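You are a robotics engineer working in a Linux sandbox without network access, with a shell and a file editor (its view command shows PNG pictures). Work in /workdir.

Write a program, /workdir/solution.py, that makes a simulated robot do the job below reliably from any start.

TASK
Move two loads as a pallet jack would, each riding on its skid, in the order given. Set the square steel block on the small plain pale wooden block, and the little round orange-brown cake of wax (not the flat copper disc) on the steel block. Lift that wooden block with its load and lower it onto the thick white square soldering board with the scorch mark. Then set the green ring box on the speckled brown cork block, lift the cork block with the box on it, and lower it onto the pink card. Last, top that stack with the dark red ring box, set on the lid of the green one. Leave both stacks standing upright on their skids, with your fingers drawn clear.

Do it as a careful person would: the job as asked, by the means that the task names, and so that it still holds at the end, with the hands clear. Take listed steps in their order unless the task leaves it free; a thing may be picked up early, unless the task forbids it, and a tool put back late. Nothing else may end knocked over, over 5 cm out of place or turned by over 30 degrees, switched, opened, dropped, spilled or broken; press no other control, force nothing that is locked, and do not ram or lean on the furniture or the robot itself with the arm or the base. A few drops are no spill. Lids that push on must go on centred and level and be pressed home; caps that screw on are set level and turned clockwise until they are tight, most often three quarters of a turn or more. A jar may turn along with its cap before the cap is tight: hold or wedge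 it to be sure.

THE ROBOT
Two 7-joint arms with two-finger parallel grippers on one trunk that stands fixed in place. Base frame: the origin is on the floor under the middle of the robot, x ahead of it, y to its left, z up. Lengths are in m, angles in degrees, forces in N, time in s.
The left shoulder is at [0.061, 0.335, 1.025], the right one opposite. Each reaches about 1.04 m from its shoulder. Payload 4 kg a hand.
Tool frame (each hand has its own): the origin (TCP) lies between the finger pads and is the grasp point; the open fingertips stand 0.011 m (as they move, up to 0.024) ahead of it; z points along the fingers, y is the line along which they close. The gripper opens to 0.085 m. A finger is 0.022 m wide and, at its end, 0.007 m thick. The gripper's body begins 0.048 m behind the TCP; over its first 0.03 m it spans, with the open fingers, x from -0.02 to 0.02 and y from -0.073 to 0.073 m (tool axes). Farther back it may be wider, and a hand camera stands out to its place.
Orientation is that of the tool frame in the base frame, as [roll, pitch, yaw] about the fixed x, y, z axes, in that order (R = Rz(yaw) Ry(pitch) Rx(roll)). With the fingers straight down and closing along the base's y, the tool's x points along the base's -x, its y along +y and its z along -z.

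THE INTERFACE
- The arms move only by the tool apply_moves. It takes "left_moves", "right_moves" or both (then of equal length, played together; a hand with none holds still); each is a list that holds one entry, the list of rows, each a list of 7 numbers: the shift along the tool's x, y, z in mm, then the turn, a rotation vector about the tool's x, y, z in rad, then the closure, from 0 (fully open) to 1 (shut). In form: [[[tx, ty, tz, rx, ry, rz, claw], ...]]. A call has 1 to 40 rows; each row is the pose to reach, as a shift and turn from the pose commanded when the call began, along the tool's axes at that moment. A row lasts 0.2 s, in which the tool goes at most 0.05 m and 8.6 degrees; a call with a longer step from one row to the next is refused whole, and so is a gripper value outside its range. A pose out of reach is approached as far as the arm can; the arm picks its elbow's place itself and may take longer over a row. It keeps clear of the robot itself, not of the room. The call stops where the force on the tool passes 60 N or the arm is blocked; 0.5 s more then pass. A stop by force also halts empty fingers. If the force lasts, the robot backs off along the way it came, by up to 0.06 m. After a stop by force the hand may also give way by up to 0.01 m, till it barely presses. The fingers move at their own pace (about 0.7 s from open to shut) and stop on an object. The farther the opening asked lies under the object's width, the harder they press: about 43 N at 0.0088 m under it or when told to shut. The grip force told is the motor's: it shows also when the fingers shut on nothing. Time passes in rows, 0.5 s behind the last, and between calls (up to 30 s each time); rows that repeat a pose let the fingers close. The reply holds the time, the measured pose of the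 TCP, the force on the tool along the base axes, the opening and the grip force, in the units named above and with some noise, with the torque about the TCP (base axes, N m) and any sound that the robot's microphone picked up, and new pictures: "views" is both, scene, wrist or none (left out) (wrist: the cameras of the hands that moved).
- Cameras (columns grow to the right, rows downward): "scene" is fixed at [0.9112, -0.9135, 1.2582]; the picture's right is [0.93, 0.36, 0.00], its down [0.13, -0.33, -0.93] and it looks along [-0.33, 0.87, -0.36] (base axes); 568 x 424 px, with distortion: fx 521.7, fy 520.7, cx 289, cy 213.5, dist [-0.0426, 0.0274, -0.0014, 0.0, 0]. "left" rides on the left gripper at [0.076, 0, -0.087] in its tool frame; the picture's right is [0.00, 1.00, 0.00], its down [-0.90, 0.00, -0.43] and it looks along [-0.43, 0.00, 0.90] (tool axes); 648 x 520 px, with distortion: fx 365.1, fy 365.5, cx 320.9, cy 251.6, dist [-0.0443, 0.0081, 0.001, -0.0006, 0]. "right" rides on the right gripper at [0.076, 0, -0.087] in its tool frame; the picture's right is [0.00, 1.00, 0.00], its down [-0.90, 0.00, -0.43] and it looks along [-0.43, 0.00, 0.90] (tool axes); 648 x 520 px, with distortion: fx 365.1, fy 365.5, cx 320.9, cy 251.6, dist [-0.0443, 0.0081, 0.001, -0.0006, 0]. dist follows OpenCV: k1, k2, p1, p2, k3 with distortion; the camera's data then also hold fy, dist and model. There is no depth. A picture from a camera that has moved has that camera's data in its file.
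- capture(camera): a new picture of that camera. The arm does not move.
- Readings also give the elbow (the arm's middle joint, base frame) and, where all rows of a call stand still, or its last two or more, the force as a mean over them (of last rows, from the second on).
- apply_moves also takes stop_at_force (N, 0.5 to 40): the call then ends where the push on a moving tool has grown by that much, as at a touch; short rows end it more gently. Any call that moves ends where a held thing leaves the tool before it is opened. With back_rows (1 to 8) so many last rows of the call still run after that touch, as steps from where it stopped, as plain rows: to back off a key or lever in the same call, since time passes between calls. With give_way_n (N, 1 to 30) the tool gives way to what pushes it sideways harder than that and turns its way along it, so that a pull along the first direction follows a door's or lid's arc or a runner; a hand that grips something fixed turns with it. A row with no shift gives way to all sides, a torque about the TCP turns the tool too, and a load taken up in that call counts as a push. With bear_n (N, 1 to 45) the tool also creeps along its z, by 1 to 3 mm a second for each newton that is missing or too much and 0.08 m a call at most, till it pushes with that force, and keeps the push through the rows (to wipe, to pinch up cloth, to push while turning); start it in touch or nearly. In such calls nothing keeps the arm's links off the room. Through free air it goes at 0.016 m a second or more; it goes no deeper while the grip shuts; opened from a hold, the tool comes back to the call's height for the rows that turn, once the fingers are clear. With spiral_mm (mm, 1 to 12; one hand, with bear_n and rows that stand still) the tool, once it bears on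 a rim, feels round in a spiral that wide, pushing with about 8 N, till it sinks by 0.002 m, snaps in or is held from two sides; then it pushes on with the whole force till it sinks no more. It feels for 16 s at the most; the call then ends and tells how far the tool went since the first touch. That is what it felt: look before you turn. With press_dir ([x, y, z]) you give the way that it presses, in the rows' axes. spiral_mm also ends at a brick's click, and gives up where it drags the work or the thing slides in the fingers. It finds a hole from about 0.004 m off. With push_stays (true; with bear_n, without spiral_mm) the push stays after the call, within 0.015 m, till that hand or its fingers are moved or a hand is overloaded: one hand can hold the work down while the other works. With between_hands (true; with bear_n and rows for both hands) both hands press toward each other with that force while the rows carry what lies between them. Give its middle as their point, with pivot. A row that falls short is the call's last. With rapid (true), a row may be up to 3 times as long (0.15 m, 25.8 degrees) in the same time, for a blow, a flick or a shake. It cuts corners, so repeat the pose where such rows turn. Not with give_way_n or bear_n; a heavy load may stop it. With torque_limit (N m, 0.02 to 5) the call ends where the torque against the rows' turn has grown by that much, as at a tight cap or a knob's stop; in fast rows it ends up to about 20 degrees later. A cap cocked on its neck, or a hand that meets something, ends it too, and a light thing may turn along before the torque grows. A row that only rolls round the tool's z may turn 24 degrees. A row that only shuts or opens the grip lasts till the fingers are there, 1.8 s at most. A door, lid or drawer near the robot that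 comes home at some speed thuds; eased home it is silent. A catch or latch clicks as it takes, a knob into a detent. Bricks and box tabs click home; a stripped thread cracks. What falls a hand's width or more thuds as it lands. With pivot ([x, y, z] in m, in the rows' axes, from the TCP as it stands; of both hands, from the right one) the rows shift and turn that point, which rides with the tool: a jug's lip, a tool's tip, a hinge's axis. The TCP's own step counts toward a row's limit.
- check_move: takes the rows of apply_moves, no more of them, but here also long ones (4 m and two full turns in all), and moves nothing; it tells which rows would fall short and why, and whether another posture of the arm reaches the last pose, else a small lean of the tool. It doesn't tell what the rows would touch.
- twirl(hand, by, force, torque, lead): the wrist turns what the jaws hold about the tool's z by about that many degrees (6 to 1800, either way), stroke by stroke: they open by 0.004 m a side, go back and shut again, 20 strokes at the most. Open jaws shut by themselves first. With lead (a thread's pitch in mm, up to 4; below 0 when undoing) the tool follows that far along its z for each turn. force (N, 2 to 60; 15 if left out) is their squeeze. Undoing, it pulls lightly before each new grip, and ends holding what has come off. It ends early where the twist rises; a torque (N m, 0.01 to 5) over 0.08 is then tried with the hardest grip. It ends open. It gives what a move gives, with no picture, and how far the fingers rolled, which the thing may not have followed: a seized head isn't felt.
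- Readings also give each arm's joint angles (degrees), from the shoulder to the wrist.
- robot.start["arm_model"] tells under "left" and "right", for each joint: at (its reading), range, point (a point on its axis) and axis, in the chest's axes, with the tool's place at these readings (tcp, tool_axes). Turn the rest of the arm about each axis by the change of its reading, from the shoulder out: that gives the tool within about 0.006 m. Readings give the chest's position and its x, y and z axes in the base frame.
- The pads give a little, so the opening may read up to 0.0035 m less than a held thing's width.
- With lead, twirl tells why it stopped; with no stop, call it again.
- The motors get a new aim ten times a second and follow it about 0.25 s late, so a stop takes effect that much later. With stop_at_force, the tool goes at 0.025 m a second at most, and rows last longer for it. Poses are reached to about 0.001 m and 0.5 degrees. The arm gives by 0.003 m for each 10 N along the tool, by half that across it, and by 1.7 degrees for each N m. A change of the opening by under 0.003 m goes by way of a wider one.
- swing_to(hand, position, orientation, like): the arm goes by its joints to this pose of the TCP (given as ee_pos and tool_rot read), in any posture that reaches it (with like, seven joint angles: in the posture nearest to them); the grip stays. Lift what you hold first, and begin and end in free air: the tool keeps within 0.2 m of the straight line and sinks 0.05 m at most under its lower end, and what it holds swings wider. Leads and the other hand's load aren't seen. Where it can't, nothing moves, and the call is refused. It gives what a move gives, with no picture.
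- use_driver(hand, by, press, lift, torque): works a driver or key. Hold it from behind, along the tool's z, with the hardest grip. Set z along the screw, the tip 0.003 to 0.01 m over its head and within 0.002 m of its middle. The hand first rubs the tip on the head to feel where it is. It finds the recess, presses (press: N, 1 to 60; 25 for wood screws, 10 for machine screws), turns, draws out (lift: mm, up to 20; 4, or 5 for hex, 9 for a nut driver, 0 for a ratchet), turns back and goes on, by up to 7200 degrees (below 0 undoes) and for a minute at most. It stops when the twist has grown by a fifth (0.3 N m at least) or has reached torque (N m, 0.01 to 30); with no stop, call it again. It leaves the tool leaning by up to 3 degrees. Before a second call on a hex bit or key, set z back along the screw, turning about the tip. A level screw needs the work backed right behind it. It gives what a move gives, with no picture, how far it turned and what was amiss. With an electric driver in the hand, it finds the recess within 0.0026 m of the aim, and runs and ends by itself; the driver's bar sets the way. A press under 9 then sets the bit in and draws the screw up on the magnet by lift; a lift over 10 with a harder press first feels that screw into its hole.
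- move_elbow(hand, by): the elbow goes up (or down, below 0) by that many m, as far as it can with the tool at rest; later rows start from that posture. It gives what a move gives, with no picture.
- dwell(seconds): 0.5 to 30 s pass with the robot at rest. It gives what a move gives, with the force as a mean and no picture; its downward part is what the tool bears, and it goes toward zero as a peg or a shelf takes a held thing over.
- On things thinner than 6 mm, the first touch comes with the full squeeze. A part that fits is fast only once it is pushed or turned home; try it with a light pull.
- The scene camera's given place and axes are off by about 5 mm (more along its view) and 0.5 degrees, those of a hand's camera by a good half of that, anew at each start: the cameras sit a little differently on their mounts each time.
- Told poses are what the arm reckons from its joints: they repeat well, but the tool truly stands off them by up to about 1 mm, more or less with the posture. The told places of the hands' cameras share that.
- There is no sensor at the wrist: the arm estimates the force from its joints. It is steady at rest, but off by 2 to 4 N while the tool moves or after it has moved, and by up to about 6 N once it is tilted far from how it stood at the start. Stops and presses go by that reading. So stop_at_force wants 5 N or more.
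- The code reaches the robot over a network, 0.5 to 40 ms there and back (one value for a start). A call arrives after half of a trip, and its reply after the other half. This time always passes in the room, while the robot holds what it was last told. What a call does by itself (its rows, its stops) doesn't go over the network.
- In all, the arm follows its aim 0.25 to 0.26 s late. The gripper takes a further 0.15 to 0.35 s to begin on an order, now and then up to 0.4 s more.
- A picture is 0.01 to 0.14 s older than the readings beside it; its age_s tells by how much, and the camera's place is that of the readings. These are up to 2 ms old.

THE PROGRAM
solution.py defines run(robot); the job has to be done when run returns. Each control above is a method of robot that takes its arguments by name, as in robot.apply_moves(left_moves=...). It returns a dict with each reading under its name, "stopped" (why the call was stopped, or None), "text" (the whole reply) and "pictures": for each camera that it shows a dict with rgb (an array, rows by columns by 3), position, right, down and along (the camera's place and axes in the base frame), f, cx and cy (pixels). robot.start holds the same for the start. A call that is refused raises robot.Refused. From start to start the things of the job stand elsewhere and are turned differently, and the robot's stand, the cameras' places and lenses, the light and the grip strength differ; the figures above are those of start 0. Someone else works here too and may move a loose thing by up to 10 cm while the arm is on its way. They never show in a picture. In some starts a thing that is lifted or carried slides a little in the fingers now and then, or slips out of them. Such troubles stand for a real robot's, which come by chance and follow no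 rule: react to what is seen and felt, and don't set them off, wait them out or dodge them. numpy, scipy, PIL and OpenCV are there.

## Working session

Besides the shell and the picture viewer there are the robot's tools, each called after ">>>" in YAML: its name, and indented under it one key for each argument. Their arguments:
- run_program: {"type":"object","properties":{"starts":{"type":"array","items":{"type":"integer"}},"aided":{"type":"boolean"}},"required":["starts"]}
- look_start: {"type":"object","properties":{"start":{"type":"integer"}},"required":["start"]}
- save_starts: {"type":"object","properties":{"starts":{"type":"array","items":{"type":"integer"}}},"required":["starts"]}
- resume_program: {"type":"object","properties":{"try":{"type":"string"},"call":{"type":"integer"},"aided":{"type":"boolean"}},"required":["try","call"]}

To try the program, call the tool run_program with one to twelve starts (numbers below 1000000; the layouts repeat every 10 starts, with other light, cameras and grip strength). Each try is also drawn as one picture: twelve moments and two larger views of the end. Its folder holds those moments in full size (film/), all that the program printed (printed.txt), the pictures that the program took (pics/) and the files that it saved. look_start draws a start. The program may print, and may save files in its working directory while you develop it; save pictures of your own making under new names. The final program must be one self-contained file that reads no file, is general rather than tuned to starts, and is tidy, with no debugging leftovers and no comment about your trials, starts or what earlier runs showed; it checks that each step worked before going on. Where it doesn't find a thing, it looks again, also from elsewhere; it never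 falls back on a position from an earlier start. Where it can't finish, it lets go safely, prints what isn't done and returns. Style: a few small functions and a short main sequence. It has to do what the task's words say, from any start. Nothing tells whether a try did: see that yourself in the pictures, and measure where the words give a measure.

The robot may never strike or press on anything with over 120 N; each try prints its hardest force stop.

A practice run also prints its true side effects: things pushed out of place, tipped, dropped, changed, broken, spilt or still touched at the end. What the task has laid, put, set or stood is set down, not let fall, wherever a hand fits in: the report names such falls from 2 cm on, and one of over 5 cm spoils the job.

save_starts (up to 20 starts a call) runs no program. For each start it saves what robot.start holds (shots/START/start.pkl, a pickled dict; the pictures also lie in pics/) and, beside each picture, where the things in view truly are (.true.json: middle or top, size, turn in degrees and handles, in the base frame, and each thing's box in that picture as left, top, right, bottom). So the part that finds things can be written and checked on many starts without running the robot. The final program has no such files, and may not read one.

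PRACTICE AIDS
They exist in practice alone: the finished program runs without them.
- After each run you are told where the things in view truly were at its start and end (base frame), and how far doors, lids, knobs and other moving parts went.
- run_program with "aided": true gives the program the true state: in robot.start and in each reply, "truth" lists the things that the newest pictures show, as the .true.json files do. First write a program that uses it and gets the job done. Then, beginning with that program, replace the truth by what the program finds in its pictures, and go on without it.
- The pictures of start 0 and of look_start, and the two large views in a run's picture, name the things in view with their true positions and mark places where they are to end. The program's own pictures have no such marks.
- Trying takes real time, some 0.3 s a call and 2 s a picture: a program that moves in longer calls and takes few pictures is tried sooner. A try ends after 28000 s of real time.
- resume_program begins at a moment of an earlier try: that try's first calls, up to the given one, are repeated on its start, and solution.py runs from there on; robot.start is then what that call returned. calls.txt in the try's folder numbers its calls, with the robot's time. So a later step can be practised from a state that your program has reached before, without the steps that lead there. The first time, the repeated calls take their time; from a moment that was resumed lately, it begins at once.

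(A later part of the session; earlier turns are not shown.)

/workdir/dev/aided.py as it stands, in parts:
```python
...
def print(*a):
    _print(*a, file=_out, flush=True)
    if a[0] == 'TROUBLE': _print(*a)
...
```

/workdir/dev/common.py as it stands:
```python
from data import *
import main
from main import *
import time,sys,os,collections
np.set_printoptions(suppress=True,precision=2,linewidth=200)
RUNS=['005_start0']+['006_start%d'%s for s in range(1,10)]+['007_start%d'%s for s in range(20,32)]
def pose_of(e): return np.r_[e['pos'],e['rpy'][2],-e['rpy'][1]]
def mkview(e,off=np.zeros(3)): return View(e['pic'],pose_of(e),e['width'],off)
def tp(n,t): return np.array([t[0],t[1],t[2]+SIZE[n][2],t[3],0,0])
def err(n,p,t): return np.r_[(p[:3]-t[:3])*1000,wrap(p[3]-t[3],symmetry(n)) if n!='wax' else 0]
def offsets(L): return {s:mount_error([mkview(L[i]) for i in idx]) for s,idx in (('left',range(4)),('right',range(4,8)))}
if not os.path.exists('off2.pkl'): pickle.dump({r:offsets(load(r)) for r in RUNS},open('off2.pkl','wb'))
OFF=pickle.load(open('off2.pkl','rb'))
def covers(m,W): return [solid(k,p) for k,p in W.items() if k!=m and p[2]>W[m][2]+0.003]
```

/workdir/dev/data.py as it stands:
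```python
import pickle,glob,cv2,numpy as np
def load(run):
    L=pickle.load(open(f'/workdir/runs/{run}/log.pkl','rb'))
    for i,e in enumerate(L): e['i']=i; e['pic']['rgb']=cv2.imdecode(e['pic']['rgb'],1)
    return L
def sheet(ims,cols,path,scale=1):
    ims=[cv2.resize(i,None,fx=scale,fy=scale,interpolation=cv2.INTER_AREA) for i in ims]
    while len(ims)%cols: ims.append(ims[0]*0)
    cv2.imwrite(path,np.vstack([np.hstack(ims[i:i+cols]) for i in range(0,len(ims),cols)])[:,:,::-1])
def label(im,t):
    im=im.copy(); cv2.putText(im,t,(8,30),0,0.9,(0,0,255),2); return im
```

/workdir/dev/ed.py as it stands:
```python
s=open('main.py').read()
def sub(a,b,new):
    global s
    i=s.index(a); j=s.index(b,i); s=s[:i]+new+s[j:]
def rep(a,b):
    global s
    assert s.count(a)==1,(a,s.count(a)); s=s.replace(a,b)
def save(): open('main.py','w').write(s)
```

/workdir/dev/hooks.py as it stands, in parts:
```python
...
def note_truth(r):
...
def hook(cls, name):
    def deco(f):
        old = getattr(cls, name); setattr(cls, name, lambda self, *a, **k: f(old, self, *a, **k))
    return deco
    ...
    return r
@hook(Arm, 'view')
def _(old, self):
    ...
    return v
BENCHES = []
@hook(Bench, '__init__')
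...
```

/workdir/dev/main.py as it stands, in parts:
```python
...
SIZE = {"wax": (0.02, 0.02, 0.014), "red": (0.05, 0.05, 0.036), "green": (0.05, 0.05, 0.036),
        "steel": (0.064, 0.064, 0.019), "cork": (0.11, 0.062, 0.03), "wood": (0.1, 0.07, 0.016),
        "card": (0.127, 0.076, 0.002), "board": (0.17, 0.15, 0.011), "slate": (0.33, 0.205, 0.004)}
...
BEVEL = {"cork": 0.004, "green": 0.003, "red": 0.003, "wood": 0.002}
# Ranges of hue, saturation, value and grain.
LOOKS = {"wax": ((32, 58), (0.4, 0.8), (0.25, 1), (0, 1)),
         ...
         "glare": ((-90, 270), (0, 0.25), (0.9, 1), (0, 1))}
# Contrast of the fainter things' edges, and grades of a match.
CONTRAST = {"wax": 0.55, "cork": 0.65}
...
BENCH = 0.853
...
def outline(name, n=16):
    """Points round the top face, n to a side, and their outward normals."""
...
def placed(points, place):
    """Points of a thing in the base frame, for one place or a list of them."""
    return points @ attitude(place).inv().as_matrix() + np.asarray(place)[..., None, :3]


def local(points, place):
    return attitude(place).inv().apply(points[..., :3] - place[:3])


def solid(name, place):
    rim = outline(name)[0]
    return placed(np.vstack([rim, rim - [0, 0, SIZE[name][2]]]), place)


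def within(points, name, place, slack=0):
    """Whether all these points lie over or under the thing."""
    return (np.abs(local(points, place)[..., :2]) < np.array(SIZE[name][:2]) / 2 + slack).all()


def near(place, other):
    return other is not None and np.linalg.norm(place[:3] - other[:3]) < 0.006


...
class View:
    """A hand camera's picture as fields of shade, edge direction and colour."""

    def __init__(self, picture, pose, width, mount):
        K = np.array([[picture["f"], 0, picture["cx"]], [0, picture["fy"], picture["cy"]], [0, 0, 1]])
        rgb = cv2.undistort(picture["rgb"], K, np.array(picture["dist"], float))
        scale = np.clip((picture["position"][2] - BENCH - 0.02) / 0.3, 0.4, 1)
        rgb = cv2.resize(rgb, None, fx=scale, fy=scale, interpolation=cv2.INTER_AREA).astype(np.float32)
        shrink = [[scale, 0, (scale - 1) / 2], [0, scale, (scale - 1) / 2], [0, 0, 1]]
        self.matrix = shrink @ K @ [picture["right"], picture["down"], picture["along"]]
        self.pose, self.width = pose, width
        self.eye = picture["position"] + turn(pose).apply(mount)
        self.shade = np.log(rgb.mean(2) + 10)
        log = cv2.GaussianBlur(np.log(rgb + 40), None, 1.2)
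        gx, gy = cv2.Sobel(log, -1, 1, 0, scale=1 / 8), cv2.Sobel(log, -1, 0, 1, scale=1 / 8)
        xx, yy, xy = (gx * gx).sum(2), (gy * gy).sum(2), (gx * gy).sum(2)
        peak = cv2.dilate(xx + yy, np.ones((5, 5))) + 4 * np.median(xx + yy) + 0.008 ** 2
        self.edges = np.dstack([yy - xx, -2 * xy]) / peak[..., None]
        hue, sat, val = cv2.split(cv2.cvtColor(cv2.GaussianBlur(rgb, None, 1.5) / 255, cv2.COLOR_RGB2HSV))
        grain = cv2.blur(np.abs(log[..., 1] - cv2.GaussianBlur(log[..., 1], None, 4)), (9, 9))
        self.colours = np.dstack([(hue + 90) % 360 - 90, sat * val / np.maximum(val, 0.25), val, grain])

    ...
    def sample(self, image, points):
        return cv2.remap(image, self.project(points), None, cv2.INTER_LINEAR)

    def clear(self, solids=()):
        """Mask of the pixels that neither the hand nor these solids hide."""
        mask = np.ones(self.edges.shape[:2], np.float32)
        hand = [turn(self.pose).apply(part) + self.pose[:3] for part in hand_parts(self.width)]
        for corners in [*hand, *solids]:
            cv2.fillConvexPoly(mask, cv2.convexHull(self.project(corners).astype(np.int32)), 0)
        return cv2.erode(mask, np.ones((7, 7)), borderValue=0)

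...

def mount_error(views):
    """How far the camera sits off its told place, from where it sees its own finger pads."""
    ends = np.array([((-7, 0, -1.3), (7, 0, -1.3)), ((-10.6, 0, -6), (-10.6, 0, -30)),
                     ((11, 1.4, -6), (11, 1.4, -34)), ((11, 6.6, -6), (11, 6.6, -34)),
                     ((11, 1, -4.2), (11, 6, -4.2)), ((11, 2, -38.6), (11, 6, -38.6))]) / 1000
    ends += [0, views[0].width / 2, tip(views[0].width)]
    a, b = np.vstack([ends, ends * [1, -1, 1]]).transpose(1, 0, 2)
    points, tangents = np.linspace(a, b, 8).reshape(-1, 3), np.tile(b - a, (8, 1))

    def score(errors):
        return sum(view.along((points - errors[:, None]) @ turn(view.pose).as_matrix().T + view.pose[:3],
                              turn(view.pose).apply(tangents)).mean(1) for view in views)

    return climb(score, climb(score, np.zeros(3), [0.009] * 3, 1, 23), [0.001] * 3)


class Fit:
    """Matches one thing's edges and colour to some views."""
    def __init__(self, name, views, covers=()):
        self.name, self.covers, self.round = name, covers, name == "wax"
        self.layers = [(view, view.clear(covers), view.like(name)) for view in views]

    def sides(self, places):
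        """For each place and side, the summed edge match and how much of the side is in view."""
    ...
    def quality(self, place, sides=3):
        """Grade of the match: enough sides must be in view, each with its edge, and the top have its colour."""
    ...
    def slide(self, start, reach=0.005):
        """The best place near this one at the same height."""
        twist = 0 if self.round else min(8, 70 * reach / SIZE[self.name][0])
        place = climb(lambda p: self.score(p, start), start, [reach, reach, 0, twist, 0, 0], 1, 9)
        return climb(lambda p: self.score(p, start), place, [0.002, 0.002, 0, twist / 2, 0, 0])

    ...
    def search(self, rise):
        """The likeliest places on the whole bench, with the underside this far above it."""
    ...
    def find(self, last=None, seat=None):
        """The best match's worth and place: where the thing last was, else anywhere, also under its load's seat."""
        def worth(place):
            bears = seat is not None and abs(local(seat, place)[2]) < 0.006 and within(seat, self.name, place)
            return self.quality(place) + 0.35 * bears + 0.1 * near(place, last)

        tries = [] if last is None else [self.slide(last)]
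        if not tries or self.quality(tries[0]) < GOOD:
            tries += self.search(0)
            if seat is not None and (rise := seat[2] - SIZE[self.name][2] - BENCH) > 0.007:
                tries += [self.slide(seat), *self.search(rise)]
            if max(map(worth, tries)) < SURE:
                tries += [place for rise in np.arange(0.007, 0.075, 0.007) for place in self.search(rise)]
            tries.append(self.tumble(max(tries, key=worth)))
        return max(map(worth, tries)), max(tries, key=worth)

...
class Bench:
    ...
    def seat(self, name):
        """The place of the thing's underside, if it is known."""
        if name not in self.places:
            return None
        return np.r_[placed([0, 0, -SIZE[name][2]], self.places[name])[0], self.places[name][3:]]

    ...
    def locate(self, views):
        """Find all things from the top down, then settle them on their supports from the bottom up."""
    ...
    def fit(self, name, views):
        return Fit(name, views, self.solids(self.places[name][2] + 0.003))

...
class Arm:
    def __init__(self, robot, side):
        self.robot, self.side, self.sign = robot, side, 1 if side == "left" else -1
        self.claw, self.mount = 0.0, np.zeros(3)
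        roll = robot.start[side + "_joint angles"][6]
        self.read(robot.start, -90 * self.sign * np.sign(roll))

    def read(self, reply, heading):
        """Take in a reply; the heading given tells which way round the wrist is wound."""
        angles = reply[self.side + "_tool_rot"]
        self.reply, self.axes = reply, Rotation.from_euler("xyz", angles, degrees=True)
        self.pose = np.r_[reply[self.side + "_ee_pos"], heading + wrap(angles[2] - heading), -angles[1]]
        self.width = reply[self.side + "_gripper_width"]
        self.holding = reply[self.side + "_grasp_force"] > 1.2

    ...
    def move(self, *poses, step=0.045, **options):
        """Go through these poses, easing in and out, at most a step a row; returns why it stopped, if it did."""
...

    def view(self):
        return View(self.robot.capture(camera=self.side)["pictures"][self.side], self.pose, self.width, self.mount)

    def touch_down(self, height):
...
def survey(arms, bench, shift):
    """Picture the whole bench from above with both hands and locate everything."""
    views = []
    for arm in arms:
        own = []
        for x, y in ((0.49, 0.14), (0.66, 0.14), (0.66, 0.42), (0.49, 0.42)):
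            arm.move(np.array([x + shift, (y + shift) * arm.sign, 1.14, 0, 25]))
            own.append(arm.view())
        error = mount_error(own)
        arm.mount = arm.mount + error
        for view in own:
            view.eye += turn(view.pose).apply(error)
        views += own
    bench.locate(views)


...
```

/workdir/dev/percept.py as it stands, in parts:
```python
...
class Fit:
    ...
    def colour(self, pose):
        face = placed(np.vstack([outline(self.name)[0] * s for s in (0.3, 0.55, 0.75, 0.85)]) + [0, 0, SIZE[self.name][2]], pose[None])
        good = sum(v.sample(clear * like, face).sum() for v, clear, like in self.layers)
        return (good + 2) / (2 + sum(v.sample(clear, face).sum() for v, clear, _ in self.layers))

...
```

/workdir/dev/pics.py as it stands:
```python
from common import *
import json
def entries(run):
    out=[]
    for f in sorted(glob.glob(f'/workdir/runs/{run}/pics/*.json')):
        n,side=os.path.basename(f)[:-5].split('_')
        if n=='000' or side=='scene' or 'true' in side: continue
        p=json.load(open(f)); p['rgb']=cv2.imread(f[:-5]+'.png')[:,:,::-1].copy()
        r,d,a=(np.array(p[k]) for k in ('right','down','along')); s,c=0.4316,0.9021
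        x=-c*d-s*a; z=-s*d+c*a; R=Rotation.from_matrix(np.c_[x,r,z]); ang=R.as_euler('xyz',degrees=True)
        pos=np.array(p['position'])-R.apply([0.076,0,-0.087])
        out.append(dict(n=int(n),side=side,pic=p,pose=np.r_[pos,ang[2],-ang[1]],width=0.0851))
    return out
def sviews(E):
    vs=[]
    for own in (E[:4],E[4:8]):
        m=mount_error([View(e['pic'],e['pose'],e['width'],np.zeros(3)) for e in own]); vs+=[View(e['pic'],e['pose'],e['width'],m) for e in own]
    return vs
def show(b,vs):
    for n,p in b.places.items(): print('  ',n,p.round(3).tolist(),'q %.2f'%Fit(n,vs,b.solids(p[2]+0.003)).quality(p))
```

View /workdir/dev/a.png

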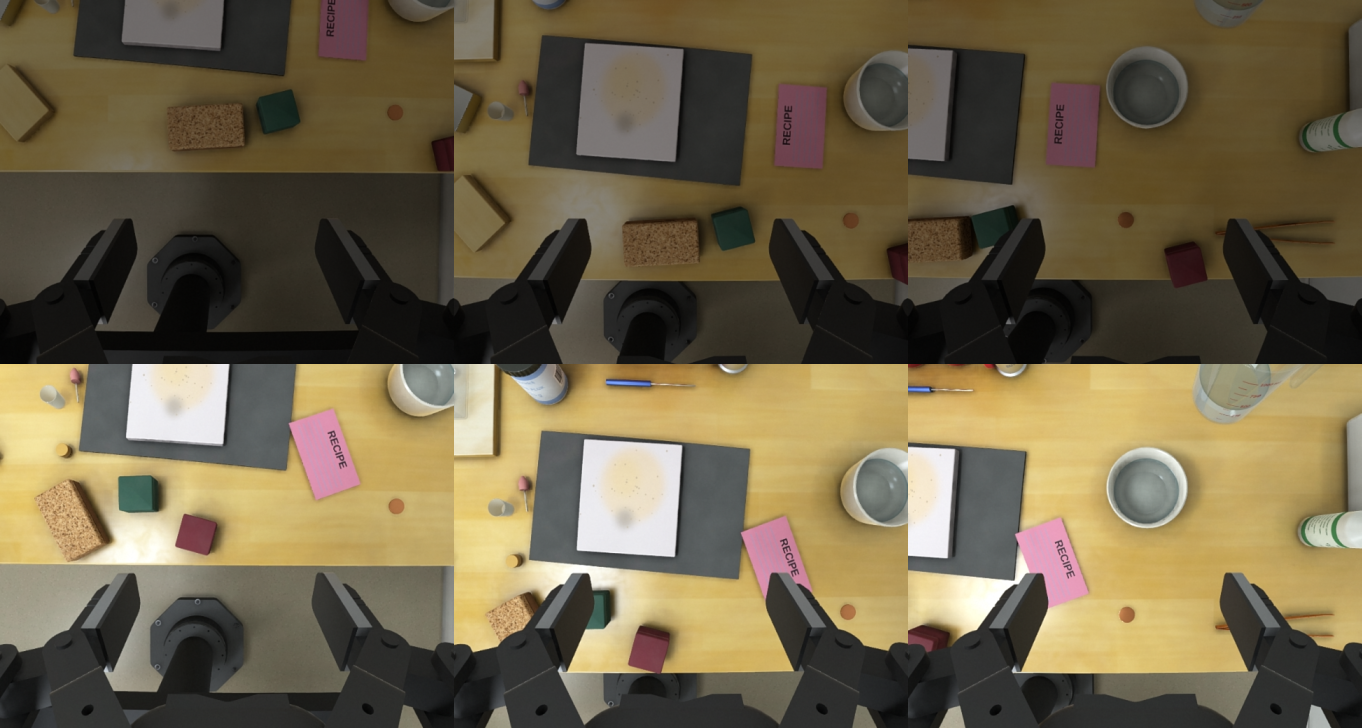

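>>> save_starts:
  starts: [200,201,202,203,204,205,206,207,208,209,210,211,212,213,214,215,216,217,218,219]

```text
shots/200: start.pkl, pics/000_scene.true.json, pics/000_right.true.json, pics/000_left.true.json
shots/201: start.pkl, pics/000_scene.true.json, pics/000_right.true.json, pics/000_left.true.json
shots/202: start.pkl, pics/000_scene.true.json, pics/000_right.true.json, pics/000_left.true.json
shots/203: start.pkl, pics/000_scene.true.json, pics/000_right.true.json, pics/000_left.true.json
shots/204: start.pkl, pics/000_scene.true.json, pics/000_right.true.json, pics/000_left.true.json
shots/205: start.pkl, pics/000_scene.true.json, pics/000_right.true.json, pics/000_left.true.json
shots/206: start.pkl, pics/000_scene.true.json, pics/000_right.true.json, pics/000_left.true.json
shots/207: start.pkl, pics/000_scene.true.json, pics/000_right.true.json, pics/000_left.true.json
shots/208: start.pkl, pics/000_scene.true.json, pics/000_right.true.json, pics/000_left.true.json
shots/209: start.pkl, pics/000_scene.true.json, pics/000_right.true.json, pics/000_left.true.json
shots/210: start.pkl, pics/000_scene.true.json, pics/000_right.true.json, pics/000_left.true.json
shots/211: start.pkl, pics/000_scene.true.json, pics/000_right.true.json, pics/000_left.true.json
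shots/212: start.pkl, pics/000_scene.true.json, pics/000_right.true.json, pics/000_left.true.json
shots/213: start.pkl, pics/000_scene.true.json, pics/000_right.true.json, pics/000_left.true.json
shots/214: start.pkl, pics/000_scene.true.json, pics/000_right.true.json, pics/000_left.true.json
shots/215: start.pkl, pics/000_scene.true.json, pics/000_right.true.json, pics/000_left.true.json
shots/216: start.pkl, pics/000_scene.true.json, pics/000_right.true.json, pics/000_left.true.json
shots/217: start.pkl, pics/000_scene.true.json, pics/000_right.true.json, pics/000_left.true.json
shots/218: start.pkl, pics/000_scene.true.json, pics/000_right.true.json, pics/000_left.true.json
shots/219: start.pkl, pics/000_scene.true.json, pics/000_right.true.json, pics/000_left.true.json
```

```bash
cd /workdir/dev && cat > t12.py <<'EOF'
from pics import *
# bench colour per camera over all runs' first surveys
import glob
rows=[]
seen=set()
for d in sorted(glob.glob('/workdir/runs/*')):
    run=os.path.basename(d); st=run.split('start')[1]
    if st in seen or run<'005': continue
    seen.add(st)
    try: E=entries(run)[:8]
    except Exception as e: continue
    for k in (0,4):
        out=[]
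        for e in E[k:k+4]:
            hsv=cv2.cvtColor(cv2.GaussianBlur(e['pic']['rgb'][:300].astype(np.float32)/255,None,2),cv2.COLOR_RGB2HSV).reshape(-1,3)
            m=(hsv[:,0]>25)&(hsv[:,0]<70)&(hsv[:,1]>0.3); out.append(np.median(hsv[m],0))
        out=np.array(out); rows.append((out[:,2].mean(),run,E[k]['side'],out[:,2].round(2),out[:,0].mean().round(0),out[:,1].mean().round(2)))
rows.sort(key=lambda r:r[0]); print(len(rows))
for r in rows[:10]+rows[len(rows)//2:len(rows)//2+2]+rows[-5:]: print(*r[1:])
H=np.array([r[4] for r in rows]); S=np.array([r[5] for r in rows]); print(np.percentile(H,[0,5,50,95,100]),np.percentile(S,[0,5,50,95,100]))
EOF
python t12.py
```

```text
98
015_start105 right [0.37 0.42 0.37 0.38] 41.0 0.54
014_start56 right [0.67 0.67 0.64 0.59] 42.0 0.5
015_start104 right [0.72 0.69 0.6  0.6 ] 43.0 0.52
011_start52 right [0.72 0.7  0.62 0.63] 47.0 0.42
006_start6 right [0.74 0.67 0.72 0.65] 41.0 0.51
009_start41 right [0.7  0.71 0.7  0.67] 44.0 0.47
006_start3 right [0.77 0.72 0.65 0.66] 40.0 0.54
015_start106 right [0.76 0.7  0.66 0.73] 47.0 0.46
010_start43 right [0.8  0.74 0.66 0.68] 45.0 0.42
007_start22 right [0.8  0.71 0.72 0.66] 42.0 0.54
005_start0 right [0.92 0.82 0.82 0.74] 41.0 0.52
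007_start26 right [0.81 0.9  0.79 0.8 ] 42.0 0.52
009_start40 right [0.97 0.99 0.93 0.9 ] 36.0 0.55
007_start25 left [1.   0.88 1.   0.96] 44.0 0.48
007_start24 left [0.98 0.97 0.97 0.94] 47.0 0.44
006_start5 right [1.   0.99 0.96 0.98] 45.0 0.48
007_start20 right [1.   0.97 1.   0.98] 43.0 0.51
[36. 38. 42. 47. 49.] [0.39 0.44 0.5  0.55 0.56]
```

>>> save_starts:
  starts: [220,221,222,223,224,225,226,227,228,229,230,231,232,233,234,235,236,237,238,239]

```text
shots/220: start.pkl, pics/000_scene.true.json, pics/000_right.true.json, pics/000_left.true.json
shots/221: start.pkl, pics/000_scene.true.json, pics/000_right.true.json, pics/000_left.true.json
shots/222: start.pkl, pics/000_scene.true.json, pics/000_right.true.json, pics/000_left.true.json
shots/223: start.pkl, pics/000_scene.true.json, pics/000_right.true.json, pics/000_left.true.json
shots/224: start.pkl, pics/000_scene.true.json, pics/000_right.true.json, pics/000_left.true.json
shots/225: start.pkl, pics/000_scene.true.json, pics/000_right.true.json, pics/000_left.true.json
shots/226: start.pkl, pics/000_scene.true.json, pics/000_right.true.json, pics/000_left.true.json
shots/227: start.pkl, pics/000_scene.true.json, pics/000_right.true.json, pics/000_left.true.json
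shots/228: start.pkl, pics/000_scene.true.json, pics/000_right.true.json, pics/000_left.true.json
shots/229: start.pkl, pics/000_scene.true.json, pics/000_right.true.json, pics/000_left.true.json
shots/230: start.pkl, pics/000_scene.true.json, pics/000_right.true.json, pics/000_left.true.json
shots/231: start.pkl, pics/000_scene.true.json, pics/000_right.true.json, pics/000_left.true.json
shots/232: start.pkl, pics/000_scene.true.json, pics/000_right.true.json, pics/000_left.true.json
shots/233: start.pkl, pics/000_scene.true.json, pics/000_right.true.json, pics/000_left.true.json
shots/234: start.pkl, pics/000_scene.true.json, pics/000_right.true.json, pics/000_left.true.json
shots/235: start.pkl, pics/000_scene.true.json, pics/000_right.true.json, pics/000_left.true.json
shots/236: start.pkl, pics/000_scene.true.json, pics/000_right.true.json, pics/000_left.true.json
shots/237: start.pkl, pics/000_scene.true.json, pics/000_right.true.json, pics/000_left.true.json
shots/238: start.pkl, pics/000_scene.true.json, pics/000_right.true.json, pics/000_left.true.json
shots/239: start.pkl, pics/000_scene.true.json, pics/000_right.true.json, pics/000_left.true.json
```

>>> save_starts:
  starts: [240,241,242,243,244,245,246,247,248,249,250,251,252,253,254,255,256,257,258,259]

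```text
shots/240: start.pkl, pics/000_scene.true.json, pics/000_right.true.json, pics/000_left.true.json
shots/241: start.pkl, pics/000_scene.true.json, pics/000_right.true.json, pics/000_left.true.json
shots/242: start.pkl, pics/000_scene.true.json, pics/000_right.true.json, pics/000_left.true.json
shots/243: start.pkl, pics/000_scene.true.json, pics/000_right.true.json, pics/000_left.true.json
shots/244: start.pkl, pics/000_scene.true.json, pics/000_right.true.json, pics/000_left.true.json
shots/245: start.pkl, pics/000_scene.true.json, pics/000_right.true.json, pics/000_left.true.json
shots/246: start.pkl, pics/000_scene.true.json, pics/000_right.true.json, pics/000_left.true.json
shots/247: start.pkl, pics/000_scene.true.json, pics/000_right.true.json, pics/000_left.true.json
shots/248: start.pkl, pics/000_scene.true.json, pics/000_right.true.json, pics/000_left.true.json
shots/249: start.pkl, pics/000_scene.true.json, pics/000_right.true.json, pics/000_left.true.json
shots/250: start.pkl, pics/000_scene.true.json, pics/000_right.true.json, pics/000_left.true.json
shots/251: start.pkl, pics/000_scene.true.json, pics/000_right.true.json, pics/000_left.true.json
shots/252: start.pkl, pics/000_scene.true.json, pics/000_right.true.json, pics/000_left.true.json
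shots/253: start.pkl, pics/000_scene.true.json, pics/000_right.true.json, pics/000_left.true.json
shots/254: start.pkl, pics/000_scene.true.json, pics/000_right.true.json, pics/000_left.true.json
shots/255: start.pkl, pics/000_scene.true.json, pics/000_right.true.json, pics/000_left.true.json
shots/256: start.pkl, pics/000_scene.true.json, pics/000_right.true.json, pics/000_left.true.json
shots/257: start.pkl, pics/000_scene.true.json, pics/000_right.true.json, pics/000_left.true.json
shots/258: start.pkl, pics/000_scene.true.json, pics/000_right.true.json, pics/000_left.true.json
shots/259: start.pkl, pics/000_scene.true.json, pics/000_right.true.json, pics/000_left.true.json
```

>>> save_starts:
  starts: [260,261,262,263,264,265,266,267,268,269,270,271,272,273,274,275,276,277,278,279]

```text
shots/260: start.pkl, pics/000_scene.true.json, pics/000_right.true.json, pics/000_left.true.json
shots/261: start.pkl, pics/000_scene.true.json, pics/000_right.true.json, pics/000_left.true.json
shots/262: start.pkl, pics/000_scene.true.json, pics/000_right.true.json, pics/000_left.true.json
shots/263: start.pkl, pics/000_scene.true.json, pics/000_right.true.json, pics/000_left.true.json
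shots/264: start.pkl, pics/000_scene.true.json, pics/000_right.true.json, pics/000_left.true.json
shots/265: start.pkl, pics/000_scene.true.json, pics/000_right.true.json, pics/000_left.true.json
shots/266: start.pkl, pics/000_scene.true.json, pics/000_right.true.json, pics/000_left.true.json
shots/267: start.pkl, pics/000_scene.true.json, pics/000_right.true.json, pics/000_left.true.json
shots/268: start.pkl, pics/000_scene.true.json, pics/000_right.true.json, pics/000_left.true.json
shots/269: start.pkl, pics/000_scene.true.json, pics/000_right.true.json, pics/000_left.true.json
shots/270: start.pkl, pics/000_scene.true.json, pics/000_right.true.json, pics/000_left.true.json
shots/271: start.pkl, pics/000_scene.true.json, pics/000_right.true.json, pics/000_left.true.json
shots/272: start.pkl, pics/000_scene.true.json, pics/000_right.true.json, pics/000_left.true.json
shots/273: start.pkl, pics/000_scene.true.json, pics/000_right.true.json, pics/000_left.true.json
shots/274: start.pkl, pics/000_scene.true.json, pics/000_right.true.json, pics/000_left.true.json
shots/275: start.pkl, pics/000_scene.true.json, pics/000_right.true.json, pics/000_left.true.json
shots/276: start.pkl, pics/000_scene.true.json, pics/000_right.true.json, pics/000_left.true.json
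shots/277: start.pkl, pics/000_scene.true.json, pics/000_right.true.json, pics/000_left.true.json
shots/278: start.pkl, pics/000_scene.true.json, pics/000_right.true.json, pics/000_left.true.json
shots/279: start.pkl, pics/000_scene.true.json, pics/000_right.true.json, pics/000_left.true.json
```

>>> save_starts:
  starts: [280,281,282,283,284,285,286,287,288,289,290,291,292,293,294,295,296,297,298,299]

```text
shots/280: start.pkl, pics/000_scene.true.json, pics/000_right.true.json, pics/000_left.true.json
shots/281: start.pkl, pics/000_scene.true.json, pics/000_right.true.json, pics/000_left.true.json
shots/282: start.pkl, pics/000_scene.true.json, pics/000_right.true.json, pics/000_left.true.json
shots/283: start.pkl, pics/000_scene.true.json, pics/000_right.true.json, pics/000_left.true.json
shots/284: start.pkl, pics/000_scene.true.json, pics/000_right.true.json, pics/000_left.true.json
shots/285: start.pkl, pics/000_scene.true.json, pics/000_right.true.json, pics/000_left.true.json
shots/286: start.pkl, pics/000_scene.true.json, pics/000_right.true.json, pics/000_left.true.json
shots/287: start.pkl, pics/000_scene.true.json, pics/000_right.true.json, pics/000_left.true.json
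shots/288: start.pkl, pics/000_scene.true.json, pics/000_right.true.json, pics/000_left.true.json
shots/289: start.pkl, pics/000_scene.true.json, pics/000_right.true.json, pics/000_left.true.json
shots/290: start.pkl, pics/000_scene.true.json, pics/000_right.true.json, pics/000_left.true.json
shots/291: start.pkl, pics/000_scene.true.json, pics/000_right.true.json, pics/000_left.true.json
shots/292: start.pkl, pics/000_scene.true.json, pics/000_right.true.json, pics/000_left.true.json
shots/293: start.pkl, pics/000_scene.true.json, pics/000_right.true.json, pics/000_left.true.json
shots/294: start.pkl, pics/000_scene.true.json, pics/000_right.true.json, pics/000_left.true.json
shots/295: start.pkl, pics/000_scene.true.json, pics/000_right.true.json, pics/000_left.true.json
shots/296: start.pkl, pics/000_scene.true.json, pics/000_right.true.json, pics/000_left.true.json
shots/297: start.pkl, pics/000_scene.true.json, pics/000_right.true.json, pics/000_left.true.json
shots/298: start.pkl, pics/000_scene.true.json, pics/000_right.true.json, pics/000_left.true.json
shots/299: start.pkl, pics/000_scene.true.json, pics/000_right.true.json, pics/000_left.true.json
```

```bash
cd /workdir/dev && cat > t13.py <<'EOF'
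from common import *
rows=[]
dirs=sorted(glob.glob('/workdir/shots/*'))+sorted(glob.glob('/workdir/runs/015*'))
for d in dirs:
    r=[os.path.basename(d)]
    for c in ('left','right','scene'):
        im=cv2.imread(f'{d}/pics/000_{c}.png')[:,:,::-1].astype(np.float32)/255
        hsv=cv2.cvtColor(cv2.GaussianBlur(im,None,2),cv2.COLOR_RGB2HSV).reshape(-1,3)
        m=(hsv[:,0]>25)&(hsv[:,0]<70)&(hsv[:,1]>0.33); h=np.median(hsv[m],0) if m.sum()>3000 else np.full(3,np.nan)
        r+=[h,(im.min(2)>0.98).mean()]
    rows.append(r)
def show(rs):
    for r in rs: print(r[0],'L',r[1],'%.2f'%r[2],'R',r[3],'%.2f'%r[4],'S',r[5])
for key,t in ((lambda r:np.nanmin([r[1][2],r[3][2],1]),'dark'),(lambda r:-max(r[2],r[4]),'white'),(lambda r:np.nanmin([r[1][0],r[3][0],99]),'hue lo'),(lambda r:-np.nanmax([r[1][0],r[3][0],0]),'hue hi'),(lambda r:np.nanmin([r[1][1],r[3][1],1]),'sat lo'),(lambda r:-np.nanmax([r[1][1],r[3][1],0]),'sat hi')):
    print(t); show(sorted(rows,key=key)[:8 if t=='dark' else 3])
print(len(rows),sum(np.isnan(r[1][0]) for r in rows))
EOF
python t13.py
```

```text
dark
015_start105 L [40.41  0.46  0.61] 0.00 R [41.8   0.49  0.41] 0.00 S [40.81  0.52  0.68]
226 L [40.34  0.44  0.48] 0.00 R [42.14  0.51  0.84] 0.00 S [38.65  0.51  0.59]
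270 L [33.21  0.46  0.49] 0.00 R [41.83  0.49  0.76] 0.00 S [32.62  0.49  0.45]
290 L [39.26  0.42  0.86] 0.01 R [38.05  0.42  0.51] 0.00 S [41.08  0.49  0.67]
239 L [42.72  0.38  0.6 ] 0.01 R [43.64  0.4   0.53] 0.00 S [43.45  0.55  0.78]
204 L [39.63  0.42  0.54] 0.00 R [42.63  0.51  0.77] 0.00 S [40.74  0.53  0.62]
9 L [44.65  0.38  0.58] 0.00 R [38.82  0.4   0.55] 0.00 S [42.43  0.53  0.79]
219 L [42.    0.38  0.59] 0.00 R [44.17  0.41  0.6 ] 0.00 S [44.62  0.51  0.86]
white
5 L [40.22  0.48  0.92] 0.00 R [51.25  0.42  0.99] 0.02 S [39.66  0.49  0.67]
285 L [41.06  0.48  0.85] 0.00 R [43.29  0.45  0.97] 0.02 S [41.08  0.54  0.85]
247 L [53.16  0.42  1.  ] 0.02 R [38.92  0.51  0.83] 0.00 S [41.66  0.46  0.67]
hue lo
252 L [31.12  0.47  0.65] 0.00 R [42.43  0.49  0.85] 0.00 S [35.3   0.47  0.61]
270 L [33.21  0.46  0.49] 0.00 R [41.83  0.49  0.76] 0.00 S [32.62  0.49  0.45]
272 L [38.4   0.52  0.71] 0.00 R [34.39  0.51  0.67] 0.00 S [35.24  0.47  0.62]
hue hi
247 L [53.16  0.42  1.  ] 0.02 R [38.92  0.51  0.83] 0.00 S [41.66  0.46  0.67]
249 L [52.03  0.43  1.  ] 0.01 R [43.2   0.47  0.71] 0.00 S [39.57  0.49  0.71]
5 L [40.22  0.48  0.92] 0.00 R [51.25  0.42  0.99] 0.02 S [39.66  0.49  0.67]
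sat lo
279 L [40.5   0.37  0.63] 0.01 R [42.55  0.47  0.82] 0.00 S [40.56  0.52  0.69]
298 L [43.97  0.44  0.96] 0.00 R [48.1   0.38  0.82] 0.00 S [46.35  0.45  0.78]
219 L [42.    0.38  0.59] 0.00 R [44.17  0.41  0.6 ] 0.00 S [44.62  0.51  0.86]
sat hi
237 L [36.13  0.54  0.72] 0.00 R [36.38  0.52  0.76] 0.00 S [41.93  0.49  0.82]
297 L [38.91  0.54  0.81] 0.00 R [38.81  0.53  0.77] 0.00 S [38.44  0.55  0.72]
277 L [40.27  0.52  0.81] 0.00 R [39.45  0.53  0.69] 0.00 S [39.05  0.49  0.59]
130 0
```

```bash
cd /workdir/dev && cat > t14.py <<'EOF'
from pics import *
# median rgb of each thing per camera (first survey), plus the bench's
import glob,json
from seam import surveys
out=[]; seen=set()
for d in sorted(glob.glob('/workdir/runs/*')):
    run=os.path.basename(d); st=run.split('start')[1]
    if st in seen or run<'005': continue
    seen.add(st)
    E=entries(run)[:8]
    lay=int(st)%10; ref=('005_start0' if lay==0 else '006_start%d'%lay)
    if ref not in globals().setdefault('REF',{}): REF[ref]={n:tp(n,t) for n,t in load(ref)[7]['all'].items() if n in SIZE}
    W=REF[ref]
    for k in (0,4):
        px=[];C=collections.defaultdict(list)
        for e in E[k:k+4]:
            rgb=e['pic']['rgb']; px.append(rgb[::4,::4].reshape(-1,3))
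            v=View(e['pic'],e['pose'],e['width'],np.zeros(3))
            K=np.array([[e['pic']['f'],0,e['pic']['cx']],[0,e['pic']['fy'],e['pic']['cy']],[0,0,1]])
            im=cv2.GaussianBlur(cv2.undistort(rgb,K,np.array(e['pic']['dist'],float)).astype(np.float32),None,1.5)
            for n,p in W.items():
                face=placed(np.vstack([outline(n)[0]*s for s in ((0.2,0.4) if n=='wax' else (0.8,) if n in('slate','board') else (0.3,0.55,0.7))]),p[None])
                c=v.sample(v.clear(covers(n,W)),face)[0]>0.9
                if c.mean()>0.4: C[n].append(np.median(v.sample(im,face)[0][c],0))
        out.append((run,k,np.vstack(px),dict(C)))
pickle.dump(out,open('colours.pkl','wb'))
EOF
python t14.py && cat > t15.py <<'EOF'
from common import *
D=pickle.load(open('colours.pkl','rb'))
def hsv(c):
    h=cv2.cvtColor(np.float32(c)[None]/255,cv2.COLOR_RGB2HSV)[0]; h[:,0]=(h[:,0]+90)%360-90; return h
def bench(px):
    h=hsv(px); m=(h[:,0]>20)&(h[:,0]<70)&(h[:,1]>0.35)&(h[:,2]>0.2)
    return np.median(px[m&(px.max(1)<250)],0), np.median(px[m],0), (m&(px.max(1)<250)).mean()
B=[bench(d[2]) for d in D]; ref=np.median([b[0] for b in B],0); print(ref,np.median([b[1] for b in B],0),min(b[2] for b in B))
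for mode in ('none','gain','rg','full'):
    print(mode); T=collections.defaultdict(list)
    for d,(b,b2,_) in zip(D,B):
        g=ref/b
        g={'none':np.ones(3),'gain':np.ones(3)*g[1],'rg':g[[0,1,1]],'full':g}[mode]
        for n,c in d[3].items(): T[n].append(hsv(np.array(c)*g))
    for n,t in T.items():
        t=np.vstack(t); print('  %-6s'%n,*[np.percentile(t[:,k],[0.3,3,97,99.7]).round(0 if k==0 else 2) for k in range(3)])
EOF
python t15.py
```

```text
[208.  174.5 100. ] [208.5 175.5 102. ] 0.13796296296296295
none
  steel  [  7.  23. 195. 232.] [0.   0.01 0.2  0.23] [0.35 0.4  0.98 1.  ]
  wood   [36. 38. 53. 60.] [0.28 0.31 0.48 0.5 ] [0.47 0.71 1.   1.  ]
  green  [117. 135. 169. 171.] [0.2  0.26 0.39 0.43] [0.15 0.26 0.46 0.52]
  cork   [27. 29. 36. 38.] [0.37 0.41 0.55 0.57] [0.36 0.54 0.94 0.97]
  wax    [34. 36. 44. 46.] [0.48 0.5  0.62 0.65] [0.65 0.68 0.99 1.  ]
  board  [-86. -70. 252. 268.] [0.   0.   0.14 0.17] [0.46 0.71 1.   1.  ]
  card   [-43. -39. -10.  -9.] [0.21 0.24 0.39 0.41] [0.4  0.63 0.99 0.99]
  red    [-16. -14.  -1.  -1.] [0.45 0.47 0.59 0.6 ] [0.19 0.31 0.54 0.59]
gain
  steel  [  7.  23. 195. 232.] [0.   0.01 0.2  0.23] [0.38 0.39 0.94 0.98]
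  wood   [36. 38. 53. 60.] [0.28 0.31 0.48 0.5 ] [0.67 0.71 1.02 1.09]
  green  [117. 135. 169. 171.] [0.2  0.26 0.39 0.43] [0.26 0.28 0.45 0.48]
  cork   [27. 29. 36. 38.] [0.37 0.41 0.55 0.57] [0.51 0.57 0.94 0.98]
  wax    [34. 36. 44. 46.] [0.48 0.5  0.62 0.65] [0.63 0.68 0.99 1.04]
  board  [-86. -70. 252. 268.] [0.   0.   0.14 0.17] [0.68 0.73 1.06 1.1 ]
  card   [-43. -39. -10.  -9.] [0.21 0.24 0.39 0.41] [0.66 0.7  1.03 1.06]
  red    [-16. -14.  -1.  -1.] [0.45 0.47 0.59 0.6 ] [0.33 0.34 0.53 0.56]
rg
  steel  [-63.  -2. 221. 261.] [0.   0.01 0.18 0.2 ] [0.38 0.39 0.94 0.98]
  wood   [38. 39. 54. 65.] [0.3  0.33 0.48 0.49] [0.69 0.74 0.99 1.15]
  green  [136. 139. 168. 170.] [0.28 0.29 0.37 0.4 ] [0.26 0.28 0.45 0.48]
  cork   [28. 29. 36. 40.] [0.41 0.43 0.54 0.56] [0.53 0.57 0.9  0.98]
  wax    [36. 36. 43. 48.] [0.5  0.52 0.62 0.63] [0.66 0.71 0.94 1.  ]
  board  [-89. -82. 180. 267.] [0.01 0.01 0.12 0.14] [0.7  0.74 1.05 1.13]
  card   [-37. -32. -12. -11.] [0.2  0.24 0.37 0.37] [0.66 0.72 1.   1.06]
  red    [-14. -13.  -2.  -1.] [0.47 0.49 0.56 0.59] [0.33 0.35 0.51 0.53]
full
  steel  [-21.  15.  88. 222.] [0.01 0.02 0.18 0.21] [0.38 0.39 0.94 0.98]
  wood   [38. 39. 54. 65.] [0.29 0.32 0.47 0.5 ] [0.69 0.74 0.99 1.15]
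  green  [136. 141. 157. 158.] [0.28 0.29 0.37 0.4 ] [0.26 0.28 0.45 0.48]
  cork   [30. 30. 35. 39.] [0.43 0.45 0.54 0.56] [0.53 0.57 0.9  0.98]
  wax    [36. 37. 42. 48.] [0.5  0.52 0.62 0.64] [0.66 0.71 0.94 1.  ]
  board  [-80. -48. 217. 260.] [0.01 0.01 0.13 0.15] [0.7  0.74 1.05 1.11]
  card   [-37. -31. -15. -12.] [0.2  0.24 0.37 0.37] [0.66 0.72 1.   1.06]
  red    [-9. -8. -3. -2.] [0.47 0.49 0.56 0.59] [0.33 0.35 0.51 0.53]
```

```bash
cd /workdir/dev && cp main.py main_v2.py && cat > e4.py <<'EOF'
from ed import *
sub('''# Ranges of hue, saturation''','''# Contrast of the fainter''','''# Ranges of hue, saturation, value and grain, once a picture is balanced to the bench top's colour.
BENCH_RGB = np.array([208, 175, 101])
LOOKS = {"wax": ((30, 58), (0.4, 0.8), (0.25, 2), (0, 1)),
         "red": ((-35, 10), (0.36, 0.72), (0.08, 0.7), (0, 1)),
         "green": ((105, 200), (0.15, 0.7), (0.05, 0.75), (0, 1)),
         "steel": ((-90, 270), (0, 0.27), (0, 3), (0, 1)),
         "cork": ((18, 45), (0.25, 0.7), (0.3, 2), (0.014, 1)),
         "wood": ((28, 70), (0.18, 0.65), (0.25, 2), (0, 1)),
         "card": ((-65, 3), (0.1, 0.48), (0.45, 2), (0, 1)),
         "board": ((-90, 270), (0, 0.33), (0.5, 3), (0, 1)),
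         "slate": ((-90, 270), (0, 0.3), (0.08, 0.6), (0, 1)),
         "bench": ((28, 70), (0.25, 0.9), (0.3, 2), (0, 1)),
         "glare": ((-90, 270), (0, 0.25), (0.8, 3), (0, 1))}
''')
rep('''    def __init__(self, picture, pose, width, mount):''','''    def __init__(self, picture, pose, width, gains, mount=(0, 0, 0)):''')
rep('''interpolation=cv2.INTER_AREA).astype(np.float32)''','''interpolation=cv2.INTER_AREA) * np.float32(gains)''')
rep('''def mount_error(views):''','''def balance(pictures):
    """The channel gains that give the bench top its known colour."""
    rgb = np.vstack([picture["rgb"][::4, ::4] for picture in pictures])
    top = cv2.inRange(cv2.cvtColor(np.float32(rgb / 255), cv2.COLOR_RGB2HSV), (20, 0.35, 0.15), (70, 1, 1))
    return BENCH_RGB / np.median(np.vstack([BENCH_RGB, rgb[top > 0]]), axis=0)


def mount_error(views):''')
rep('''        self.claw, self.mount = 0.0, np.zeros(3)''','''        self.claw, self.gains, self.mount = 0.0, None, None''')
rep('''    def view(self):
        return View(self.robot.capture(camera=self.side)["pictures"][self.side], self.pose, self.width, self.mount)
''','''    def shot(self):
        return self.robot.capture(camera=self.side)["pictures"][self.side], self.pose, self.width

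    def view(self):
        return View(*self.shot(), self.gains, self.mount)
''')
sub('''        own = []
''','''    bench.locate(views)''','''        shots = []
        for x, y in ((0.49, 0.14), (0.66, 0.14), (0.66, 0.42), (0.49, 0.42)):
            arm.move(np.array([x + shift, (y + shift) * arm.sign, 1.14, 0, 25]))
            shots.append(arm.shot())
        arm.gains = balance([shot[0] for shot in shots])
        arm.mount = mount_error([View(*shot, arm.gains) for shot in shots])
        views += [View(*shot, arm.gains, arm.mount) for shot in shots]
''')
rep('''    """Picture the whole bench from above with both hands and locate everything."""''','''    """Picture the whole bench from above with both hands, calibrate their cameras and locate everything."""''')
sub('''        def worth(place):''','''        if not tries or self.quality''','''        rise = 0 if seat is None else seat[2] - SIZE[self.name][2] - BENCH

        def worth(place):
            """A hidden thing is inferred from its load only if that stands raised or where the thing was."""
            stayed = near(place, last)
            bears = seat is not None and abs(local(seat, place)[2]) < 0.006 and within(seat, self.name, place)
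            return self.quality(place) + 0.1 * stayed + 0.35 * (bears and (stayed or seat[2] > BENCH + 0.007))

        tries = [] if last is None else [self.slide(last), last]
''')
rep('''            if seat is not None and (rise := seat[2] - SIZE[self.name][2] - BENCH) > 0.007:''','''            if rise > 0.007:''')
rep('''[place for rise in np.arange(0.007, 0.075, 0.007) for place in self.search(rise)]''','''[place for level in np.arange(0.007, 0.075, 0.007) for place in self.search(level)]''')
save()
EOF
python e4.py
python - <<'EOF'
import re
s=open('/workdir/dev/hooks.py').read()
a=s.index("@hook(Arm, 'view')"); b=s.index("BENCHES = []")
s=s[:a]+'''@hook(Arm, 'shot')
def _(old, self):
    r = self.robot.capture(camera=self.side); note_truth(r)
    pic = dict(r['pictures'][self.side]); pic['rgb'] = cv2.imencode('.png', pic['rgb'])[1]
    f = sys._getframe(2)
    if f.f_code.co_name == 'view': f = f.f_back
    tag = f.f_code.co_name + ' ' + f.f_back.f_code.co_name
    LOG.append(dict(tag=tag, side=self.side, pic=pic, all=dict(TRUE), raw=r.get('truth'), pose=self.pose, width=self.width, mount=self.mount, gains=self.gains, places={k: p.copy() for k, p in BENCHES[-1].places.items()}))
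    return r['pictures'][self.side], self.pose, self.width
'''+s[b:]
open('/workdir/dev/hooks.py','w').write(s)
s=open('/workdir/dev/pics.py').read()
a=s.index('def sviews'); b=s.index('def show')
s=s[:a]+'''def sviews(E):
    vs=[]
    for own in (E[:4],E[4:8]):
        g=balance([e['pic'] for e in own])
        m=mount_error([View(e['pic'],e['pose'],e['width'],g) for e in own]); vs+=[View(e['pic'],e['pose'],e['width'],g,m) for e in own]
    return vs
def lsurveys(run):
    L=load(run); idx=[i for i,e in enumerate(L) if e['tag'].startswith('survey')][::8]
    for i in idx:
        T=L[i+7]['all']; yield i,L[i:i+8],{n:np.r_[t[:4],0,0] for n,t in T.items()},{n:t[4] for n,t in T.items()}
'''+s[b:]
open('/workdir/dev/pics.py','w').write(s)
EOF
cat > t16.py <<'EOF'
from pics import *
# true card under the cork (last survey) and false card under the cork (first survey), for several colour rings
import itertools
def q(fit,place,rings,prior=2):
    total, seen = (a[0] for a in fit.sides(place[None]))
    match = (total / (seen + 0.05))[seen > 0.12]
    if len(match) < 3: return (0,0,0)
    face = placed(np.vstack([outline(fit.name)[0] * s for s in rings]), place[None])
    right = sum(view.sample(clear * like, face).sum() for view, clear, like in fit.layers)
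    shown = sum(view.sample(clear, face).sum() for view, clear, _ in fit.layers)
    return (min(1,(right+2)/(shown+2)/0.7)*(match.mean()+match.min())/2, right, shown)
for run in ['010_start4%d'%k for k in range(2,10)]:
    S=list(lsurveys(run))
    for i,E,W,tilt in (S[0],S[-1]):
        vs=sviews(E); cov=[solid(n,Fit(n,vs,covers(n,W)).slide(W[n])) for n in ('cork','green','red')]
        f=Fit('card',vs,cov); p=f.slide(np.r_[W['cork'][:2],0.855,W['cork'][3],0,0] if i==0 else W['card'])
        print(run,'false' if i==0 else 'true ',*[np.round(q(f,p,r),2) for r in ((0.3,0.55,0.75,0.85),(0.3,0.55,0.75,0.85,0.93))],err('card',p,W['card']) if i else '')
EOF
python t16.py
```

```text
010_start42 false [0.36 0.   0.  ] [ 0.03  0.   28.76] 
010_start42 true  [0.4  1.25 1.25] [ 0.4  84.65 94.97] [-1.75 -0.25  0.    0.09]
010_start43 false [0.23 0.   0.62] [ 0.01  0.   51.25] 
010_start43 true  [ 0.14  0.14 12.17] [  0.67  97.96 110.33] [-0.5   2.62  0.    0.09]
010_start44 false [0.36 0.   0.  ] [ 0.01  0.   86.47] 
010_start44 true  [0.51 3.35 3.35] [ 0.51 50.91 63.98] [ 0.5  -0.12  0.   -0.34]
010_start45 false [0.24 0.   0.02] [ 0.01  0.   88.47] 
010_start45 true  [0.55 0.56 2.04] [ 0.6  44.65 49.27] [ 0.63  2.5   0.   -0.43]
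010_start46 false [0.21 0.   0.  ] [ 0.01  0.   38.78] 
010_start46 true  [0.63 0.   0.  ] [ 0.54 26.54 45.41] [-1.38  0.87  0.   -0.34]
010_start47 false [0.06 0.   4.74] [ 0.01  0.   47.75] 
010_start47 true  [0.57 0.   1.57] [ 0.59 39.41 68.57] [ 0.62  1.62  0.   -0.43]
010_start48 false [0.35 0.   0.06] [ 0.01  0.   79.12] 
010_start48 true  [0.75 0.   0.  ] [ 0.75 21.51 21.83] [-0.62 -1.    0.   -0.26]
010_start49 false [0.09 0.   2.88] [ 0.01  0.   61.67] 
010_start49 true  [0.5  2.82 2.82] [ 0.5  78.79 92.75] [ 1.25 -0.62  0.    0.09]
```

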